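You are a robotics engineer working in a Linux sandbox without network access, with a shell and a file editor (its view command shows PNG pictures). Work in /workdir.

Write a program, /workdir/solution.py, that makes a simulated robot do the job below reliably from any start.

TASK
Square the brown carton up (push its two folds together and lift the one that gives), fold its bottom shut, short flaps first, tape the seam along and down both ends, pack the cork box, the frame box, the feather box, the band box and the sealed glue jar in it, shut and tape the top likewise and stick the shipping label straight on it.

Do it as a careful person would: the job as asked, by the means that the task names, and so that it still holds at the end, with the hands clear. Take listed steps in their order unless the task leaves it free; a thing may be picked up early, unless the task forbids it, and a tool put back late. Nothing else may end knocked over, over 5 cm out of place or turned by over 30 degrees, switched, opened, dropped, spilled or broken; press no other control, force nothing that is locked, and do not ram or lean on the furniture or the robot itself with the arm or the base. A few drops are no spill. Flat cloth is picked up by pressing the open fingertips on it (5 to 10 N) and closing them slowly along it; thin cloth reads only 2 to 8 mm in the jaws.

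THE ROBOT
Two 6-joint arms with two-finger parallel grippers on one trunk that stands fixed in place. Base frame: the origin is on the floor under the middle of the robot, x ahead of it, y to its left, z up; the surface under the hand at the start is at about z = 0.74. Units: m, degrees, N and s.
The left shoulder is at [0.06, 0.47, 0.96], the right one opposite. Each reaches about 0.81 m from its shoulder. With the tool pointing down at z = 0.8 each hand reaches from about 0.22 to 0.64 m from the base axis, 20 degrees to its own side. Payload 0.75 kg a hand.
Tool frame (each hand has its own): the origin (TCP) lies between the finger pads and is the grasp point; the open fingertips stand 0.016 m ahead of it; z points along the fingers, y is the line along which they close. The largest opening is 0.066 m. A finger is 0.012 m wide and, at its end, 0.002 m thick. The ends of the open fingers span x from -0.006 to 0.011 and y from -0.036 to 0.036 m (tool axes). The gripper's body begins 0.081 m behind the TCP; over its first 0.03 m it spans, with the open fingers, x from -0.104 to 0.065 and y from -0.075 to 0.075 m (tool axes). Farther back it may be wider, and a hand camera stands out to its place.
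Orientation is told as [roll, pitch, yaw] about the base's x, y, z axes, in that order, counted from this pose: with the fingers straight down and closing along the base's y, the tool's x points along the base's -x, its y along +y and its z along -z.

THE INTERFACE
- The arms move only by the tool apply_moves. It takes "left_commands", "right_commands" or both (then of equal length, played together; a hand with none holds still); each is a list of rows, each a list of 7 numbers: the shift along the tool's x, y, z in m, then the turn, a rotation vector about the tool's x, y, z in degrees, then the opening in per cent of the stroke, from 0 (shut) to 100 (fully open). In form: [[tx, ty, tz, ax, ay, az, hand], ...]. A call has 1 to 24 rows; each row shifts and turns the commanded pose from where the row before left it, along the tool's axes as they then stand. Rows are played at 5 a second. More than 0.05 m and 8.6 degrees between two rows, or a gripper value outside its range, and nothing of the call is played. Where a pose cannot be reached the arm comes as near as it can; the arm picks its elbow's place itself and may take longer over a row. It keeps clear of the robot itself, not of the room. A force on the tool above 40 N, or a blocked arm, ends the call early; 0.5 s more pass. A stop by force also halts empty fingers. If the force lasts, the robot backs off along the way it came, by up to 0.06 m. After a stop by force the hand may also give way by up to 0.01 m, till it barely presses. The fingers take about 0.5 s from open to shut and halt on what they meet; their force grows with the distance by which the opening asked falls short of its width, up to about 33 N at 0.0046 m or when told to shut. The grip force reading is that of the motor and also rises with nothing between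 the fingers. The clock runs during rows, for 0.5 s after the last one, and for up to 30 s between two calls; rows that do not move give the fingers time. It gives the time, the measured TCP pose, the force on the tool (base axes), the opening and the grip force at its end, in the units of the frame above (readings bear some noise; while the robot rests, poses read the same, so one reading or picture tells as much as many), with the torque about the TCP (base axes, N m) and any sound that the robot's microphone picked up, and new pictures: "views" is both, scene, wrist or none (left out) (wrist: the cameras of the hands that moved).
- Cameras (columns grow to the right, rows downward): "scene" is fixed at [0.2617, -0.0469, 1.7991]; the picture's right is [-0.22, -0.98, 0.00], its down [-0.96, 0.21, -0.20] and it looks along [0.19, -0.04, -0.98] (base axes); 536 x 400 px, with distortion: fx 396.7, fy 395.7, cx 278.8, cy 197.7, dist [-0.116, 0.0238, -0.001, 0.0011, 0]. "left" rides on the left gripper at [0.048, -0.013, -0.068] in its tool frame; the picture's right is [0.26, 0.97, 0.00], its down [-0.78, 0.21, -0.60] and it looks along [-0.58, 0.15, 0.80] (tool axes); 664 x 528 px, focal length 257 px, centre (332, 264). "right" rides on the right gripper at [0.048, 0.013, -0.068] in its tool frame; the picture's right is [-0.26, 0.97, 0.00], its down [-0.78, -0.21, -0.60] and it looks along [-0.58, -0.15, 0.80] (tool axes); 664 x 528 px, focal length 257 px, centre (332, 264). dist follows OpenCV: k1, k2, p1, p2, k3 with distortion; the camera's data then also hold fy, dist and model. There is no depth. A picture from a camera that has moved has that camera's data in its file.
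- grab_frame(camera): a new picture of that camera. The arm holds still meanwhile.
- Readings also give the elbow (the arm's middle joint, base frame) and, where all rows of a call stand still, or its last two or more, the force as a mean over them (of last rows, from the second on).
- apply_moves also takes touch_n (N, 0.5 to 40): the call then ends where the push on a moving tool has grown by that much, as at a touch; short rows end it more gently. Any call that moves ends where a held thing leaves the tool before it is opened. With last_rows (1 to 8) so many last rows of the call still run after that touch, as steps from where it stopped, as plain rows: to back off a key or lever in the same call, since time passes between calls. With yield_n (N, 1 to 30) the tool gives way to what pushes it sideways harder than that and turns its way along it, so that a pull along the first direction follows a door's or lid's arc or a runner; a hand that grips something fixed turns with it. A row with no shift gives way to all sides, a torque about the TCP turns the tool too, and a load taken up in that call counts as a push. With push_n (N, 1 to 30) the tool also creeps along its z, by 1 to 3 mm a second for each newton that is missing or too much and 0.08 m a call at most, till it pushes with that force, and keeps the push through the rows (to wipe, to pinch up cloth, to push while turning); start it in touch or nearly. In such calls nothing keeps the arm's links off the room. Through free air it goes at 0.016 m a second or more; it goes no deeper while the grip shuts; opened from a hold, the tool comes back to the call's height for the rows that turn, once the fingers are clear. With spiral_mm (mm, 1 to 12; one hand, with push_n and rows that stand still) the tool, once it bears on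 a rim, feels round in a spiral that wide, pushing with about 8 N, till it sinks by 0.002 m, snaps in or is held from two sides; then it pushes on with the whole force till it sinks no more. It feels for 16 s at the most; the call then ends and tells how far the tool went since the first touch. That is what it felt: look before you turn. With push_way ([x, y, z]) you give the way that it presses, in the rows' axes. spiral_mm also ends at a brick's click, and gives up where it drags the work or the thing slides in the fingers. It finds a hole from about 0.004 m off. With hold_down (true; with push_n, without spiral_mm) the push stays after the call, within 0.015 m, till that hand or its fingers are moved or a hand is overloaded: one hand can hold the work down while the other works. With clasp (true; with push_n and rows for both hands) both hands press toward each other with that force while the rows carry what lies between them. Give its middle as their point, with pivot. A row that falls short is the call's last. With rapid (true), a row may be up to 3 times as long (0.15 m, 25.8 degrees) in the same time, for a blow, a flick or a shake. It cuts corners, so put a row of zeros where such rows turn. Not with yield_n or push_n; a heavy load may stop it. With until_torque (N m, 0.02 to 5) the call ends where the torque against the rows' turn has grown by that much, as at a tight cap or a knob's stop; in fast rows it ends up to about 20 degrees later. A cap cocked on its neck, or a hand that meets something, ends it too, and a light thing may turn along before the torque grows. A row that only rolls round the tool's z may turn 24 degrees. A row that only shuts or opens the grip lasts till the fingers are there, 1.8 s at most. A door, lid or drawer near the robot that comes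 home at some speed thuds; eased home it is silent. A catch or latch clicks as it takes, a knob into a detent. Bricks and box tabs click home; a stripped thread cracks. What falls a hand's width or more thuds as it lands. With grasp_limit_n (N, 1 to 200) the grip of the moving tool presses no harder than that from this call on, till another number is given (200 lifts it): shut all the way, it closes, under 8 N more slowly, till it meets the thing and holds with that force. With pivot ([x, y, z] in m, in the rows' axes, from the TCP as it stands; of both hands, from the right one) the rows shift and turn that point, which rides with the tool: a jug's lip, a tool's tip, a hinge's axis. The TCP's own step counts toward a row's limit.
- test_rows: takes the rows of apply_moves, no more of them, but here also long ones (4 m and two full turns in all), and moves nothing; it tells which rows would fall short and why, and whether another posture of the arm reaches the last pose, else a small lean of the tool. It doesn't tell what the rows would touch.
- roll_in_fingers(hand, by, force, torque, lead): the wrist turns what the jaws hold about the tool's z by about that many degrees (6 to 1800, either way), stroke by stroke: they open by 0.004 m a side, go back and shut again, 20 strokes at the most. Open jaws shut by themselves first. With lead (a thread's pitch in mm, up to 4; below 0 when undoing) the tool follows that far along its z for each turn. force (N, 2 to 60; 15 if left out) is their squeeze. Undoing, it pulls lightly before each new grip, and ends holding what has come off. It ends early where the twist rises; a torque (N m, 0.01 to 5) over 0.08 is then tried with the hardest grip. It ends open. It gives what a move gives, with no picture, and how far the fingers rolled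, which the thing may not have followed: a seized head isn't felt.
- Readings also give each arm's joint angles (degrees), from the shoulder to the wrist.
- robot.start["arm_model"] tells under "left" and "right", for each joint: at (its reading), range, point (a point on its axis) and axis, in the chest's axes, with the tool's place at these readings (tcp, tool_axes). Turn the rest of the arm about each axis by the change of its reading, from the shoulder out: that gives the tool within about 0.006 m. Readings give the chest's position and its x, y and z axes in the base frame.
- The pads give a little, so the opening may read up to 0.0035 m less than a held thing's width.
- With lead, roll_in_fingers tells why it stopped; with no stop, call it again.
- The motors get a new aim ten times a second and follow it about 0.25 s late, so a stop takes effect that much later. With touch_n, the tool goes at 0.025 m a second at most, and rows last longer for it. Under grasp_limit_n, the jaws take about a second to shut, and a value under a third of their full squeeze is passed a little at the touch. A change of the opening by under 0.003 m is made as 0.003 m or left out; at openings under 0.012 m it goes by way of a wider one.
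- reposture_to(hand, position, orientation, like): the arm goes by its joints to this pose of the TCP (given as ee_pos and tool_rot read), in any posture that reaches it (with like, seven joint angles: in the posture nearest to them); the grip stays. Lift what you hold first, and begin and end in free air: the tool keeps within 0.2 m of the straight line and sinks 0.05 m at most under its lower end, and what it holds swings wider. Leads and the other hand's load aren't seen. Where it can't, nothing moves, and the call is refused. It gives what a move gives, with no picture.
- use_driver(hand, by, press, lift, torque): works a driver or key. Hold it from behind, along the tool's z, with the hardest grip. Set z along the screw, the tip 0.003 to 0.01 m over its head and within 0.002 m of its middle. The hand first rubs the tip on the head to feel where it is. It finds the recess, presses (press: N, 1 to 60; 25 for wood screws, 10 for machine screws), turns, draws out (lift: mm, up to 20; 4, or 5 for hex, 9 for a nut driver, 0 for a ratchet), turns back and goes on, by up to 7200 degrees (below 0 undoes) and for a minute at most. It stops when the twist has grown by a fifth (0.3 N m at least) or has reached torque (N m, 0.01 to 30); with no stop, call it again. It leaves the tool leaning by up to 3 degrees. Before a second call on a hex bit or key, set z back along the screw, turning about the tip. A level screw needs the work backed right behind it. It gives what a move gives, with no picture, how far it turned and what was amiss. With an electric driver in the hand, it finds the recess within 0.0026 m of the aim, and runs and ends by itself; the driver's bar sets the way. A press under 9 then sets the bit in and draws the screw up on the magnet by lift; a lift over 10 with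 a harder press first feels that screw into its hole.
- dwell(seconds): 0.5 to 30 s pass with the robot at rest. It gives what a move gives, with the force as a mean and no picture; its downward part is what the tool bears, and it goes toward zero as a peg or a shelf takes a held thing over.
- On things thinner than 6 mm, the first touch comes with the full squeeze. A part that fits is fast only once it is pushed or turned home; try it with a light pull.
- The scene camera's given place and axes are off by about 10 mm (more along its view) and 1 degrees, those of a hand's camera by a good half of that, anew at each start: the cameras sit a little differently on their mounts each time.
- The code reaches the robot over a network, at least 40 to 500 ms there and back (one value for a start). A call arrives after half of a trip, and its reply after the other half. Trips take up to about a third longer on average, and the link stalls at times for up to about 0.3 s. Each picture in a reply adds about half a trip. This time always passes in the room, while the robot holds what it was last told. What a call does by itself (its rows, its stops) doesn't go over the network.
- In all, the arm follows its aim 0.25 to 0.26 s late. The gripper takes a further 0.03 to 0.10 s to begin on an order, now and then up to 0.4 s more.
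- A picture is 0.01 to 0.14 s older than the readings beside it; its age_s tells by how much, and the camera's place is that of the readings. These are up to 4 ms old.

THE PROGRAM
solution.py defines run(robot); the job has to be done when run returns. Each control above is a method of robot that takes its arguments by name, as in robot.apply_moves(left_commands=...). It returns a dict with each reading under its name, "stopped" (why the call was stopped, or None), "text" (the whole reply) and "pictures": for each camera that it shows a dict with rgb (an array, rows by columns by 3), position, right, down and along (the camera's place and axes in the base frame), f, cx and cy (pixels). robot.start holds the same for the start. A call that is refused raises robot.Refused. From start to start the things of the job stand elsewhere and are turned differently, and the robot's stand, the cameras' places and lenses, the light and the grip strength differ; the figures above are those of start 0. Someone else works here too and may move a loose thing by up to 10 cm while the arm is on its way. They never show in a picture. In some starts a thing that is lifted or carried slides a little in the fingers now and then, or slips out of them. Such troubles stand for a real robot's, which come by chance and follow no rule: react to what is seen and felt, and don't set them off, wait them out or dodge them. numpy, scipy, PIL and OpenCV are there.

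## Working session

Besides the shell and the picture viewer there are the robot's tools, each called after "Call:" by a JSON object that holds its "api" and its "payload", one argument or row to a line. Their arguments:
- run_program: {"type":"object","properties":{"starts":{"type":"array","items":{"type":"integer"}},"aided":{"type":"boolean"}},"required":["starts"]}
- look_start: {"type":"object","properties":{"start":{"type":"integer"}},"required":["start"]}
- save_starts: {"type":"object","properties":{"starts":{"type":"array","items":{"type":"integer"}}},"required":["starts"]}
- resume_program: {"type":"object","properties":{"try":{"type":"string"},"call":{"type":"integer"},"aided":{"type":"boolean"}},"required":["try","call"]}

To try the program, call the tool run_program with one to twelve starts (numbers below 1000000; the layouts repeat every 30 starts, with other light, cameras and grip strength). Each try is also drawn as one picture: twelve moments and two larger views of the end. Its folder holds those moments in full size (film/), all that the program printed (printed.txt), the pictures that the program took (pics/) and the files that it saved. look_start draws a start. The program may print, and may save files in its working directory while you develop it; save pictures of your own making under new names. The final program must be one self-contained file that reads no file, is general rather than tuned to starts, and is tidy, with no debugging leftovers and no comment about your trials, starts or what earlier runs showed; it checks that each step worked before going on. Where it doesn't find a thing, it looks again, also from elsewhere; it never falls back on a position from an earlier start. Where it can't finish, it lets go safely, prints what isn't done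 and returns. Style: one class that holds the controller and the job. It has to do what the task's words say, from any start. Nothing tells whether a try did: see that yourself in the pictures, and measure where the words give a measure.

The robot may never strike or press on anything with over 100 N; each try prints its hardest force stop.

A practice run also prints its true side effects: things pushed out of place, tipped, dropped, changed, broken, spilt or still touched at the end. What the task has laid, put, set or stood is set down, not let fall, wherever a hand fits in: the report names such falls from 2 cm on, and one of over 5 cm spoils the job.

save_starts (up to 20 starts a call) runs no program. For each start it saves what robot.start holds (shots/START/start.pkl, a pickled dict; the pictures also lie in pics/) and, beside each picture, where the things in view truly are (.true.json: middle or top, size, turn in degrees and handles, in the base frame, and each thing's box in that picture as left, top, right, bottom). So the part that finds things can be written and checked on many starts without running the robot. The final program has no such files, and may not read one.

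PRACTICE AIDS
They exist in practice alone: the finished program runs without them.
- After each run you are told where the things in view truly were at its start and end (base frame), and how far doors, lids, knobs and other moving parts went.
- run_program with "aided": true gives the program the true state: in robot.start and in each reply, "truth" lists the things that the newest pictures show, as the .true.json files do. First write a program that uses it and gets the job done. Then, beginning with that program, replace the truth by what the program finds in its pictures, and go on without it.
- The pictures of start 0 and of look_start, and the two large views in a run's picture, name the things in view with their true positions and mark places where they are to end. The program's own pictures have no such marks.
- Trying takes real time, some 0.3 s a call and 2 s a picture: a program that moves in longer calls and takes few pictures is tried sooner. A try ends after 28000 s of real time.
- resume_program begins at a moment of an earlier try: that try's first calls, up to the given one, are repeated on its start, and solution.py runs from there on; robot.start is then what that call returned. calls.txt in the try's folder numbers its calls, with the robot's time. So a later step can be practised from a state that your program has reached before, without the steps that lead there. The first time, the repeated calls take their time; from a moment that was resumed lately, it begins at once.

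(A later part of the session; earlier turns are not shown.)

```bash
cd /workdir; ls; ls src tools exp; wc -l src/*
```

```text
__pycache__
exp
old
pics
runs
shots
solution.py
src
start0
tmp
tools
exp:
e1.py
e10.py
e11.py
e12.py
e13.py
e14.py
e15.py
e16.py
e17.py
e18.py
e19.py
e2.py
e20.py
e21.py
e22.py
e23.py
e24.py
e25.py
e26.py
e27.py
e28.py
e29.py
e3.py
e30.py
e31.py
e32.py
e33.py
e34.py
e35.py
e36.py
e37.py
e38.py
e39.py
e4.py
e40.py
e41.py
e42.py
e43.py
e44.py
e45.py
e46.py
e47.py
e48.py
e49.py
e5.py
e50.py
e6.py
e7.py
e8.py
e9.py

src:
00_head.py
10_geom.py
20_shapes.py
30_image.py
40_motion.py
50_vision.py
60_goods.py
70_setup.py
90_run.py
dev.py

tools:
ba.py
base0.py
build.sh
cam0.py
crop.py
dry.py
ed.py
fitdb.py
hist.py
kfit.py
last.sh
lay.py
lib.py
mk.sh
mklay.py
mont.py
pics.sh
tau.py
vis.py
   25 src/00_head.py
  154 src/10_geom.py
  139 src/20_shapes.py
  137 src/30_image.py
  298 src/40_motion.py
  238 src/50_vision.py
  117 src/60_goods.py
  163 src/70_setup.py
    3 src/90_run.py
   89 src/dev.py
 1363 total
```

```bash
cd /workdir; cat src/00_head.py src/10_geom.py src/20_shapes.py
```

```text
"""Squares a flat carton up, tapes its bottom, packs it, tapes its top and labels it.

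Lengths are in metres, angles in degrees, forces in newtons; poses are 4 x 4 matrices in the base frame.
"""
import itertools
import re

import cv2
import numpy as np
from scipy import sparse
from scipy.sparse.csgraph import connected_components
from scipy.spatial.transform import Rotation

LEFT, RIGHT = HANDS = ('left', 'right')
SIDE = {LEFT: 1, RIGHT: -1}
X, Y, Z = np.eye(3)

# The arms.
UPPER_ARM, FOREARM, HAND, ELBOW_OFFSET = 0.30585, 0.3, 0.1997, 11.228
LIMITS = np.array([[-175, -104, 2, -175, -105, -175], [175, 70, 178, 175, 126, 175]])
STIFFNESS = np.array([3.3, 4.6, 6.0, 1.1, 3.0, 0.35])  # N m per degree
STROKE = 0.066
FINGER_SPHERES = 20
FINGERTIP = np.array([0.004, 0.0, 0.016])


def vec(*values):
    return np.array(values, float)


def norm(v, **options):
    return np.linalg.norm(v, axis=-1, **options)


def unit(v):
    return v / np.maximum(norm(v, keepdims=True), 1e-12)


def sin(angle):
    return np.sin(np.radians(angle))


def cos(angle):
    return np.cos(np.radians(angle))


def atan(y, x):
    return np.degrees(np.arctan2(y, x))


def wrap(angle, period=360):
    return (angle + period / 2) % period - period / 2


def heading(angle):
    return vec(cos(angle), sin(angle), 0)


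def turn(axis, angle):
    """Pose (or stack of poses) turned about a unit axis."""
    cross = np.zeros((4, 4))
    cross[:3, :3] = [[0, -axis[2], axis[1]], [axis[2], 0, -axis[0]], [-axis[1], axis[0], 0]]
    angle = np.asarray(angle, float)[..., None, None]
    return np.eye(4) + sin(angle) * cross + (1 - cos(angle)) * (cross @ cross)


def shift(offset):
    pose = np.eye(4)
    pose[:3, 3] = offset
    return pose


def motion(step):
    """Pose from a shift and a rotation vector."""
    pose = shift(step[:3])
    pose[:3, :3] = Rotation.from_rotvec(step[3:6], degrees=True).as_matrix()
    return pose


def between(start, end):
    """Shift and rotation vector that lead from one pose to another, in the first one's axes."""
    change = np.linalg.solve(start, end)
    return np.r_[change[:3, 3], Rotation.from_matrix(change[:3, :3]).as_rotvec(degrees=True)]


def apply(pose, points):
    return np.asarray(points) @ pose[:3, :3].T + pose[:3, 3]


def axes(z, y, origin=(0, 0, 0)):
    """Pose with the given z axis and its y axis as near to the given one as it can be."""
    z = unit(z)
    y = unit(y - z * (y @ z))
    pose = shift(origin)
    pose[:3, :3] = np.column_stack([np.cross(y, z), y, z])
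    return pose


def bearing(way):
    return atan(way[1], way[0])


def pointing(azimuth, slope, roll=0.0):
    """A tool that points that way and that far down; without roll its fingers close level."""
    return turn(Z, azimuth) @ turn(Y, 90 + slope) @ turn(Z, roll)


def tip_at(point, attitude, beside=0.0):
    """Tool pose that puts the fingertips' middle, or a place `beside` it in the tool's axes, at a point."""
    return shift(point) @ attitude @ shift(-FINGERTIP - beside)


def raised(pose, height):
    return shift(height * Z) @ pose


def line(start, end, pace=0.03, swing=7.0, count=None):
    """Evenly spaced poses after `start`, up to `end`."""
    step = between(start, end)
    count = count or max(1, int(np.ceil(max(norm(step[:3]) / pace, norm(step[3:]) / swing))))
    return [start @ motion(step * k / count) for k in range(1, count + 1)]


def eased(start, path):
    """The path with its last step drawn out, so that the hand comes to rest gently."""
    before = path[-2] if len(path) > 1 else start
    step = between(before, path[-1])
    if norm(step[:3]) < 0.008 and norm(step[3:]) < 2:
        return list(path)
    return [*path[:-1], before @ motion(0.6 * step), before @ motion(0.9 * step), path[-1]]


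def shoulder(hand):
    return vec(0.06, 0.47 * SIDE[hand], 0.96)


def forward(hand, q):
    """Tool pose, elbow and wrist at joint angles (or a stack of them)."""
    q1, q2, q3, q4, q5, q6 = np.moveaxis(q, -1, 0)
    sense = -SIDE[hand]
    waist = turn(Z, sense * q1)
    elbow = shoulder(hand) + (waist @ turn(Y, q2 + ELBOW_OFFSET))[..., :3, 2] * UPPER_ARM
    forearm = waist @ turn(Y, q2 + q3 - 90)
    wrist = elbow + forearm[..., :3, 0] * FOREARM
    tool = forearm @ turn(X, sense * q4) @ turn(Y, q5) @ turn(X, sense * q6) @ turn(Y, 90)
    tool[..., :3, 3] = wrist + tool[..., :3, 2] * HAND
    return tool, elbow, wrist


def inverse(hand, tool, bend):
    """Joint angles for tool poses, with the wrist bent down (1) or up (-1); NaN where out of reach."""
    sense = -SIDE[hand]
    arm = tool[..., :3, 3] - tool[..., :3, 2] * HAND - shoulder(hand)
    span = norm(arm)
    span = np.where((span < UPPER_ARM + FOREARM) & (span > 0.05), span, np.nan)
    waist = atan(arm[..., 1], arm[..., 0])
    rise = np.degrees(np.arccos((UPPER_ARM ** 2 + span ** 2 - FOREARM ** 2) / (2 * UPPER_ARM * span)))
    inner = np.degrees(np.arccos((UPPER_ARM ** 2 + FOREARM ** 2 - span ** 2) / (2 * UPPER_ARM * FOREARM)))
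    q2 = atan(norm(arm[..., :2]), arm[..., 2]) - rise - ELBOW_OFFSET
    q3 = 180 - inner + ELBOW_OFFSET
    m = turn(Y, 90 - q2 - q3) @ turn(Z, -waist) @ tool @ turn(Y, -90)
    q4 = atan(bend * m[..., 1, 0], -bend * m[..., 2, 0])
    q5 = bend * np.degrees(np.arccos(np.clip(m[..., 0, 0], -1, 1)))
    q6 = atan(bend * m[..., 0, 1], bend * m[..., 0, 2])
    return np.stack([sense * waist, q2, q3, sense * q4, q5, sense * q6], -1)


def leeway(q):
    """How far postures are from the joints' ends and from a straight elbow or wrist, roughly in degrees."""
    ends = np.minimum(q - LIMITS[0], LIMITS[1] - q).min(-1)
    return np.nan_to_num(np.minimum(ends, np.minimum(0.7 * (q[..., 2] - 22), 1.5 * np.abs(q[..., 4]) - 8)), nan=-99)


def jacobian(hand, q):
    """Shift (m) and turn (rad) of the tool for each radian of each joint."""
    tool, nudged = forward(hand, q)[0], forward(hand, q + 0.01 * np.eye(6))[0]
    spin = nudged[:, :3, :3] @ tool[:3, :3].T
    return np.c_[nudged[:, :3, 3] - tool[:3, 3], spin[:, 2, 1], spin[:, 0, 2], spin[:, 1, 0]].T / np.radians(0.01)


def block(centre, size):
    """A box, as the matrix that maps the cube from -1 to 1 onto it."""
    return shift(centre) @ np.diag([*np.divide(size, 2), 1])


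def drum(centre, radius, height, count=8):
    """An upright cylinder made of boxes."""
    slab = block((0, 0, 0), (2 * radius, 2 * radius * np.tan(np.pi / 2 / count), height))
    return shift(centre) @ turn(Z, np.arange(count) * 180 / count) @ slab


def edge_points(boxes, spacing):
    """Points along the edges of boxes: for each its box, its place in the cube and its edge's axis."""
    index, places, along = [], [], []
    for k, axis in itertools.product(range(len(boxes)), range(3)):
        count = int(np.ceil(2 * norm(boxes[k, :3, axis]) / spacing))
        grid = np.meshgrid((2 * np.arange(count) + 1) / count - 1, (-1, 1), (-1, 1))
        places.append(np.roll(np.reshape(grid, (3, -1)).T, axis, 1))
        index += [k] * 4 * count
        along += [axis] * 4 * count
    return np.array(index), np.c_[np.vstack(places), np.ones(len(index))], np.array(along)


def on_boxes(boxes, index, places):
    return np.einsum('nij,nj->ni', boxes[index, :3], places)


def wireframe(boxes, spacing=0.025):
    """Evenly thinned points on the edges of boxes."""
    points = on_boxes(boxes, *edge_points(boxes, spacing / 3)[:2])
    points = points[np.argsort(-norm(points - points.mean(0)))]
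    return points[np.unique(np.round(points / spacing), axis=0, return_index=True)[1]]


def distance(points, boxes):
    """Signed distance of each point from each box."""
    half = np.linalg.norm(boxes[:, :3, :3], axis=1)
    ways = boxes[:, :3, :3] / half[:, None]
    local = np.tensordot(points, ways, (-1, 1)) - np.einsum('ki,kij->kj', boxes[:, :3, 3], ways)
    beyond = np.abs(local) - half
    return norm(np.maximum(beyond, 0)) + np.minimum(beyond.max(-1), 0)


def cast(origin, rays, boxes):
    """How far each ray runs, in its own lengths, till it meets one of the boxes."""
    back = np.linalg.inv(boxes)
    start = back[:, :3, :3] @ origin + back[:, :3, 3]
    way = np.tensordot(rays, back[:, :3, :3], (-1, 2)) + 1e-12
    enter, leave = ((-np.sign(way) - start) / way).max(-1), ((np.sign(way) - start) / way).min(-1)
    return np.where((enter < leave) & (enter > 0), enter, np.inf).min(-1)


def hand_spheres(opening):
    """Spheres (x, y, z, radius) that fill the fingers, their rail, the cameras and the wrist."""
    finger = [(0.004, 0.004, 0.0, 0.009), (-0.009, 0.007, -0.001, 0.011), (-0.024, 0.01, -0.003, 0.015),
              (-0.044, 0.013, -0.008, 0.02), (-0.064, 0.013, -0.006, 0.01)]
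    spheres = [(x, side * (opening / 2 + r), z, r) for z, r, *xs in finger for x in xs for side in (1, -1)]
    spheres += [(x, y, -0.092, 0.016) for y in np.linspace(-0.06, 0.06, 7) for x in (-0.01, 0.01)]
    spheres += [(0.05, 0, -0.082, 0.02), (-0.05, 0, -0.13, 0.018)]
    spheres += [(x, y, z, 0.02) for x, z in ((-0.1, -0.115), (-0.08, -0.128), (-0.105, -0.135))
                for y in (-0.008, 0.008)]
    return np.array(spheres + [(-0.008, 0, z, 0.036) for z in (-0.125, -0.16, -0.2)])


def arm_spheres(hand, q, carried):
    """Centres and radii of spheres round an arm and what it carries, for a stack of postures."""
    tool, elbow, wrist = forward(hand, q)
    centres = carried[:, :3] @ np.swapaxes(tool[:, :3, :3], 1, 2) + tool[:, None, :3, 3]
    links = [np.linspace(wrist, elbow, 8, axis=1), np.linspace(elbow, shoulder(hand), 6, axis=1)]
    return np.concatenate([centres, *links], 1), np.r_[carried[:, 3], np.full(14, 0.04)]


# Colours as ranges of hue, saturation and value, once the picture is balanced on the table's green.
TABLE_GREEN = vec(0.3825, 0.5, 0.435)
COLOURS = {
    'table': ((115, 175), (0.13, 0.34), (0.12, 9)),
    'card': ((25, 43), (0.27, 1), (0.1, 9)),
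    'tape': ((22, 41), (0.54, 1), (0.1, 9)),
    'red': ((-15, 15), (0.35, 1), (0.1, 9)),
    'yellow': ((42, 62), (0.42, 1), (0.1, 9)),
    'green': ((120, 160), (0.35, 1), (0.08, 9)),
    'blue': ((200, 230), (0.36, 1), (0.1, 9)),
    'white': ((-180, 360), (-1, 0.12), (0.36, 9)),
}

# The things of the job, each in its own frame.
CARTON, GUN, LABEL, FEEDER = 'carton', 'tape gun', 'shipping label', 'label feeder'
CORKS, FRAMES, FEATHERS, BANDS, JAR = 'cork box', 'frame box', 'feather box', 'band box', 'glue jar'
GOODS = {CORKS: ('blue', vec(0.084, 0.055, 0.027)), FRAMES: ('green', vec(0.095, 0.042, 0.04)),
         FEATHERS: ('yellow', vec(0.09, 0.05, 0.03)), BANDS: ('red', vec(0.06, 0.045, 0.029)),
         JAR: ('white', vec(0.044, 0.044, 0.038))}
SHAPES = {name: {colour: block((0, 0, 0), size)[None]} for name, (colour, size) in GOODS.items()}
SHAPES[JAR] = {'white': drum((0, 0, 0), 0.022, 0.038)}
SHAPES[LABEL] = {'white': block((0, 0, 0), (0.114, 0.076, 0.0004))[None]}
SHAPES[FEEDER] = {None: block((0.027, 0, -0.0385), (0.118, 0.12, 0.074))[None]}
# The gun's origin is the middle of its roller; x runs from the handle to the roller, y toward the roll.
SHAPES[GUN] = {
    'tape': drum((-0.107, 0.0595, 0), 0.0537, 0.049, 14),
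    'red': np.array([block((-0.2305, 0.0315, 0), (0.129, 0.022, 0.028)),
                     block((-0.2305, 0.0315, 0), (0.129, 0.019, 0.031)),
                     *drum((-0.107, 0.0595, 0.024), 0.0367, 0.002, 10)]),
    None: np.array([block((-0.03, 0.01, 0), (0.085, 0.045, 0.05))]),
}
RESTING = {GUN: 0.029, LABEL: 0.075, CARTON: 0.006, **{name: size[2] / 2 for name, (_, size) in GOODS.items()}}
ROLLER = 0.0125

# The carton's x runs along its length and its z toward the end that is being worked on.
LENGTH, WIDTH, BOARD, FLAP = 0.21, 0.15, 0.0035, 0.0755
LONG_HINGE, SHORT_HINGE = 0.0505, 0.047

# Where both arms reach all sides of the carton.
WORK_SPOT, WORK_YAW = vec(0.39, -0.13), 143


def carton_panels(bends):
    """Walls and flaps; `bends` holds the angle between the walls, then the four upper and four lower folds."""
    panels = []
    for k, angle in enumerate((0, bends[0], 180, 180 + bends[0])):
        sign = 1 if k in (1, 2) else -1
        span, hinge = (WIDTH, SHORT_HINGE) if k % 2 else (LENGTH, LONG_HINGE)
        middle = sign * (LENGTH * X if k % 2 else WIDTH * heading(bends[0])) / 2
        wall = shift(middle) @ turn(Z, angle) @ shift(-BOARD / 2 * Y)
        panels.append(wall @ block((0, 0, 0), (span, BOARD, 2 * hinge)))
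        for end, fold in ((1, bends[1 + k]), (-1, bends[5 + k])):
            flap = block(end * FLAP / 2 * Z, (span - 0.004, BOARD, FLAP))
            panels.append(wall @ shift(end * hinge * Z) @ turn(X, -end * fold) @ flap)
    return np.array(panels)


CELL = 0.005
GRID = np.stack(np.meshgrid(np.arange(0.15, 0.85, CELL), np.arange(-0.8, 0.55, CELL), 0, indexing='ij'), -1)[:, :, 0]
CORNERS = np.array(list(itertools.product((-1, 1), repeat=3)))
ON_TABLE = (0.03, 0.03, 0, 0, 0, 15)  # how far a thing on the table may be off in shift and turn


def first(items):
    return items[0]
```

```bash
cd /workdir; cat src/40_motion.py
```

```text
class CartonPacker:
    """Drives both arms, keeps track of the things on the table and does the job."""

    def __init__(self, robot):
        self.robot = robot
        self.reply = robot.start
        self.random = np.random.default_rng(0)
        # What the calibration finds.
        self.offset = {hand: np.zeros(6) for hand in HANDS}
        self.base = {hand: np.eye(4) for hand in HANDS}
        self.mount = {camera: np.eye(4) for camera in (*HANDS, 'scene')}
        self.gains = {camera: np.ones(3) / 255 for camera in self.mount}
        # What each arm has been told.
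        self.sent = {hand: self.read_pose(hand) for hand in HANDS}
        self.aim = {hand: self.joints(hand) for hand in HANDS}
        self.drift, self.strain, self.bias = ({hand: np.zeros(6) for hand in HANDS} for _ in range(3))
        self.force = {hand: np.zeros(3) for hand in HANDS}
        self.opening = {hand: STROKE for hand in HANDS}
        self.sounds = ''
        # The room.
        self.table = 0.74
        self.edges = vec(0.2, 0.3)
        self.fixtures = [block((0, 0, 0.8), (0.374, 1.2, 0.07))]
        self.unknown = [block((0.6, 0, 0.8), (0.8, 2, 0.12)), block((0.85, 0, 0.9), (0.34, 2, 0.3))]
        self.place = {}
        self.held = {}
        self.bends = np.r_[2.0, np.zeros(8)]
        self.size = {name: size for name, (_, size) in GOODS.items()}
        self.packed = []

    # ------------------------------------------------------------------ readings

    def read_pose(self, hand):
        pose = shift(self.reply[hand + '_ee_pos'])
        pose[:3, :3] = Rotation.from_euler('xyz', self.reply[hand + '_tool_rot'], degrees=True).as_matrix()
        return pose @ turn(Y, 180)

    def joints(self, hand):
        """True joint angles; the pose reading is finer than the joint readings wherever the two agree."""
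        coarse = np.delete(np.array(self.reply[hand + '_joint angles'], float), 2)
        fine = inverse(hand, self.read_pose(hand), 1 if coarse[4] > 0 else -1)
        return (fine if np.abs(fine - coarse).max() < 1 else coarse) + self.offset[hand]

    def tool(self, hand):
        """Where the tool truly is."""
        return self.base[hand] @ forward(hand, self.joints(hand))[0]

    def goal(self, hand):
        """Where the tool is meant to be."""
        return self.base[hand] @ forward(hand, self.aim[hand])[0]

    def posture(self, hand, poses, bend=None):
        return inverse(hand, np.linalg.inv(self.base[hand]) @ poses, bend or np.sign(self.aim[hand][4]))

    def gap(self, hand):
        return self.reply[hand + '_grip_width']

    # ------------------------------------------------------------------ moving

    def command(self, hand, q, force):
        """The pose to send for the joints to rest at q with a force, despite their give and their friction."""
        tool, _, wrist = forward(hand, q)
        name, grip = self.held.get(hand, (None, None))
        lever = tool[:3, :3] @ (grip[:3, 3] if name == GUN else FINGERTIP)
        wrench = np.r_[force, np.cross(lever, force)]
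        if name == GUN:
            wrench += 3 * np.r_[Z, np.cross(0.36 * lever, Z)]
        strain = jacobian(hand, q).T @ wrench / STIFFNESS + self.bias[hand]
        travel = q - self.aim[hand] + strain - self.strain[hand]
        self.aim[hand], self.strain[hand] = q, strain
        self.drift[hand] = np.clip(self.drift[hand] + travel / 0.15, -1, 1)
        stretch = norm(((wrist + tool[:3, 3]) / 2 - shoulder(hand))[:2]) - 0.4
        sag = vec(-0.2, -0.1 + 2.7 * stretch, 0.25, 0.55, 0.1, -0.2)
        friction = vec(0.1, 0.9 + 1.8 * stretch + 0.15 * (name == GUN), 0.35, 0.3, 0.35, 0.15)
        return forward(hand, q - self.offset[hand] + friction * self.drift[hand] - sag + strain)[0]

    def play(self, paths, forces=None, **options):
        """Leads hands through poses, five a second, while their push goes over to `forces`."""
        count = max(map(len, paths.values()))
        postures = {hand: self.posture(hand, np.array([*path] + [path[-1]] * (count - len(path))))
                    for hand, path in paths.items()}
        for hand, q in postures.items():
            jump = np.abs(np.diff([self.aim[hand], *q], axis=0)).max()
            if not (((q > LIMITS[0] - 3) & (q < LIMITS[1] + 3)).all() and jump < 90):
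                raise RuntimeError(f'the {hand} arm cannot reach')
        pushes = {hand: np.linspace(self.force[hand], (forces or {}).get(hand, self.force[hand]), count + 1)[1:]
                  for hand in paths}
        rows = [{hand: self.sent[hand] for hand in paths}]
        for k in range(count):
            last, poses = rows[-1], {hand: self.command(hand, postures[hand][k], pushes[hand][k]) for hand in paths}
            parts = max(len(line(last[hand], poses[hand], 0.045, 8)) for hand in paths)
            rows += [dict(zip(paths, row)) for row in zip(*(line(last[h], poses[h], count=parts) for h in paths))]
        self.force.update({hand: push[-1] for hand, push in pushes.items()})
        self.send(rows[1:], **options)

    def send(self, rows, **options):
        """Sends poses as relative rows, in as many calls as it takes."""
        while rows:
            commands = {hand + '_commands': [] for hand in rows[0]}
            for row in rows[:24]:
                for hand, pose in row.items():
                    step = [*between(self.sent[hand], pose), 100 * min(self.opening[hand] / STROKE, 1)]
                    commands[hand + '_commands'].append([float(value) for value in step])
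                    self.sent[hand] = pose
            self.reply = self.robot.apply_moves(**commands, **options)
            self.sounds += ' '.join(re.findall(r'heard:.*', self.reply['text']))
            stopped, played = self.reply['stopped'], 24
            if stopped or 'out of reach' in self.reply['text']:
                self.sent = {hand: self.read_pose(hand) for hand in HANDS}
                row = re.search(r'row (\d+)', self.reply['text'])
                if not (row and 'held thing' in (stopped or '')) or any(map(self.has_lost, HANDS)):
                    self.forget_aims()
                    raise RuntimeError(f'a move ended early ({stopped or "out of reach"})')
                # A flap that slides off the fingers is reported as a thing let go: carry on from there.
                played = min(int(row[1]), len(rows))
                onward = [line(self.sent[hand], pose, count=4) for hand, pose in rows[played - 1].items()]
                rows[played:played] = [dict(zip(rows[0], poses)) for poses in zip(*onward)]
            rows = rows[played:]

    def forget_aims(self):
        """Takes the arms as they stand."""
        for hand in HANDS:
            self.aim[hand], self.force[hand] = self.joints(hand), np.zeros(3)
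            self.drift[hand], self.strain[hand], self.bias[hand] = np.zeros((3, 6))

    def has_lost(self, hand):
        name = self.held.get(hand, (None,))[0]
        return name is not None and self.gap(hand) < {LABEL: -1, CARTON: 0.0006}.get(name, 0.012)

    def go(self, hand, target, pace=0.03, swing=7.0, force=None):
        start = self.goal(hand)
        self.play({hand: eased(start, line(start, target, pace, swing))}, None if force is None else {hand: force})

    def go_by(self, hand, offset, pace=0.03):
        self.go(hand, shift(offset) @ self.goal(hand), pace)

    def go_both(self, targets, pace=0.02, swing=6.0, forces=None):
        count = max(len(line(self.goal(hand), pose, pace, swing)) for hand, pose in targets.items())
        self.play({hand: line(self.goal(hand), pose, count=count) for hand, pose in targets.items()}, forces)

    def press(self, hand, force, rows=5):
        self.play({hand: [self.goal(hand)] * rows}, {hand: force})

    def grip(self, hand, opening, **options):
        self.opening[hand] = opening
        self.play({hand: [self.goal(hand)] * 3}, **options)

    def trim(self, *hands):
        """Makes up for what free arms stand off their aims."""
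        for hand in hands:
            self.bias[hand] = np.clip(self.bias[hand] + self.aim[hand] - self.joints(hand), -2.5, 2.5)
        self.play({hand: [self.goal(hand)] * 2 for hand in hands})

    def wait(self, seconds):
        self.reply = self.robot.dwell(seconds=seconds)

    # ------------------------------------------------------------------ keeping clear

    def pose_of(self, name):
        for hand, (held, grip) in self.held.items():
            if held == name:
                return self.tool(hand) @ grip
        return self.place[name]

    def parts(self, name, bends=None):
        """A thing's boxes by their colour, in its own frame."""
        return {'card': carton_panels(self.bends if bends is None else bends)} if name == CARTON else SHAPES[name]

    def body(self, name):
        return np.concatenate(list(self.parts(name).values()))

    def obstacles(self, skip=()):
        """The boxes of all that stands in the room, the carton's last."""
        names = sorted((name for name in self.place if name not in skip), key=CARTON.__eq__)
        return np.concatenate([self.fixtures + self.unknown, *(self.pose_of(name) @ self.body(name) for name in names)])

    def carried(self, hand, opening=None):
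        """Spheres round a hand and what it holds, in the tool's frame."""
        spheres = hand_spheres(self.opening[hand] if opening is None else opening)
        if hand in self.held:
            name, grip = self.held[hand]
            points = wireframe(grip @ self.body(name))
            spheres = np.vstack([spheres, np.c_[points, np.full(len(points), 0.002)]])
        return spheres

    def gauge(self, hand, opening=None, skip=(), working=False):
        """A function that gives, for postures, the room to each obstacle, to the table and to the other arm.

        The fingers of a working hand may touch the table and the carton.
        """
        other = LEFT if hand == RIGHT else RIGHT
        skip = [*skip, *(name for name, _ in self.held.values())]
        boxes, carried = self.obstacles(skip), self.carried(hand, opening)
        touchable = slice(len(self.obstacles([*skip, CARTON])), -1)
        (others,), other_radii = arm_spheres(other, self.aim[other][None], self.carried(other))

        def room(q):
            centres, radii = arm_spheres(hand, q, carried)
            squares = (centres ** 2).sum(-1)[..., None] + (others ** 2).sum(-1) - 2 * centres @ others.T
            apart = (np.sqrt(np.abs(squares)) - other_radii).min(-1) + (1 if other in skip else -0.008)
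            gaps = np.dstack([distance(centres, boxes), centres[..., 2] - self.table, apart]) - radii[:, None]
            gaps[:, :FINGER_SPHERES, touchable] += working
            return gaps.min(1)
        return room

    def choose(self, hand, paths, costs=0.0, opening=None, skip=(), bend=1, enough=14):
        """Index and margin (degrees or millimetres) of the path that is easiest to reach and keeps clearest."""
        q = self.posture(hand, np.array(paths), bend)
        jumps = np.abs(np.diff(q, axis=1, prepend=q[:, :1])).max((1, 2))
        margins = np.where(jumps > 150, -99, np.minimum(leeway(q).min(1), enough))
        costs, room = costs + np.zeros(len(q)), self.gauge(hand, opening, skip, working=True)
        best = None
        for k in np.argsort(costs - margins, kind='stable')[:400]:
            if best is not None and margins[k] - costs[k] <= margins[best] - costs[best]:
                break
            if margins[k] > -99:
                margins[k] = min(margins[k], 1000 * room(q[k]).min())
            if best is None or margins[k] - costs[k] > margins[best] - costs[best]:
                best = k
        return best, margins[best]

    def best(self, hand, options, path, cost=None, **settings):
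        """The option, a tuple of arguments for `path` and `cost`, whose path suits a hand best."""
        options = list(options)
        costs = np.array([cost(*option) if cost else 0 for option in options])
        k, margin = self.choose(hand, [path(*option) for option in options], costs, **settings)
        if margin < -4:
            raise RuntimeError(f'the {hand} hand has no room to work')
        return options[k]

    def route(self, hand, end):
        """Postures through which the arm gets to `end` with room to spare."""
        start, room = self.aim[hand], self.gauge(hand)
        ends = np.array([start, end])
        tight, tools = room(ends), forward(hand, ends)[0][:, :3, 3]

        def free(a, b):
            q = np.linspace(a, b, int(np.abs((b - a) * (1, 1, 1, 0.4, 0.5, 0.4)).max() / 2) + 2)
            away = norm(forward(hand, q)[0][:, None, :3, 3] - tools)
            need = np.minimum((tight - 0.003 + 0.12 * np.maximum(away[..., None] - 0.03, 0)).min(1), 0.03)
            return all((room(q[k::4]) > need[k::4]).all() for k in range(min(4, len(q))))

        if free(start, end):
            return [end]
        trees = [[[start]], [[end]]]
        for k in range(500):
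            spread = vec(12, 10, 12, 15, 15, 20) * (0.5 + k / 100)
            via = start + (end - start) * self.random.choice([0, 0.5, 1]) + self.random.normal(size=6) * spread
            via[1] -= spread[1]
            if leeway(via) < 4 or via[4] * start[4] < 0 or room(via[None]).min() < min(0.02, tight.min()):
                continue
            links = [next((branch + [via] for branch in tree[:1] + tree[:0:-1][:3] if free(branch[-1], via)), None)
                     for tree in trees]
            if all(links):
                return links[0][1:] + links[1][-2::-1]
            for tree, link in zip(trees, links):
                if link:
                    tree.append(link)
        raise RuntimeError(f'the {hand} arm finds no free way')

    def travel(self, hand, end):
        """Takes an arm through free air to a posture."""
        self.bias[hand] = np.zeros(6)
        if end[4] * self.aim[hand][4] < 0:
            aloft = vec(10, -20, 95, 0, -25 * np.sign(end[4]), 0)
            self.travel(hand, aloft)
            read = aloft * (1, 1, 1, 1, -1, 1) - self.offset[hand]
            self.sent[hand] = pose = forward(hand, read)[0]
            angles = Rotation.from_matrix((pose @ turn(Y, 180))[:3, :3]).as_euler('xyz', degrees=True)
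            self.reply = self.robot.reposture_to(hand=hand, position=pose[:3, 3].tolist(),
                                                 orientation=angles.tolist(), like=np.insert(read, 2, 0).tolist())
            self.aim[hand] = read + self.offset[hand]
        path, start = [], self.aim[hand]
        pace = 0.025 if hand in self.held else 0.038
        for stop in self.route(hand, end):
            poses = forward(hand, np.linspace(start, stop, 11))[0]
            steps = np.array([between(a, b) for a, b in zip(poses, poses[1:])]) * 10
            count = max(norm(steps[:, :3]).max() / pace, norm(steps[:, 3:]).max() / 7, np.abs(stop - start).max() / 12)
            poses = self.base[hand] @ forward(hand, np.linspace(start, stop, int(count) + 2))[0]
            path, start = path + eased(poses[0], poses[1:]), stop
        self.play({hand: path})

    def move(self, hand, target, opening=None, bend=1):
        """Takes a tool through free air to a pose."""
        end = self.posture(hand, target, bend)
        if leeway(end) < -3:
            raise RuntimeError(f'the {hand} arm cannot reach')
        if opening is not None:
            self.opening[hand] = opening
        self.travel(hand, end)

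    def park(self, *hands):
        for hand in hands:
            rest = shift((0.3, 0.6 * SIDE[hand], 1.05)) @ pointing(0, 90)
            if norm(between(self.goal(hand), rest)) > 0.01:
                self.move(hand, rest)
```

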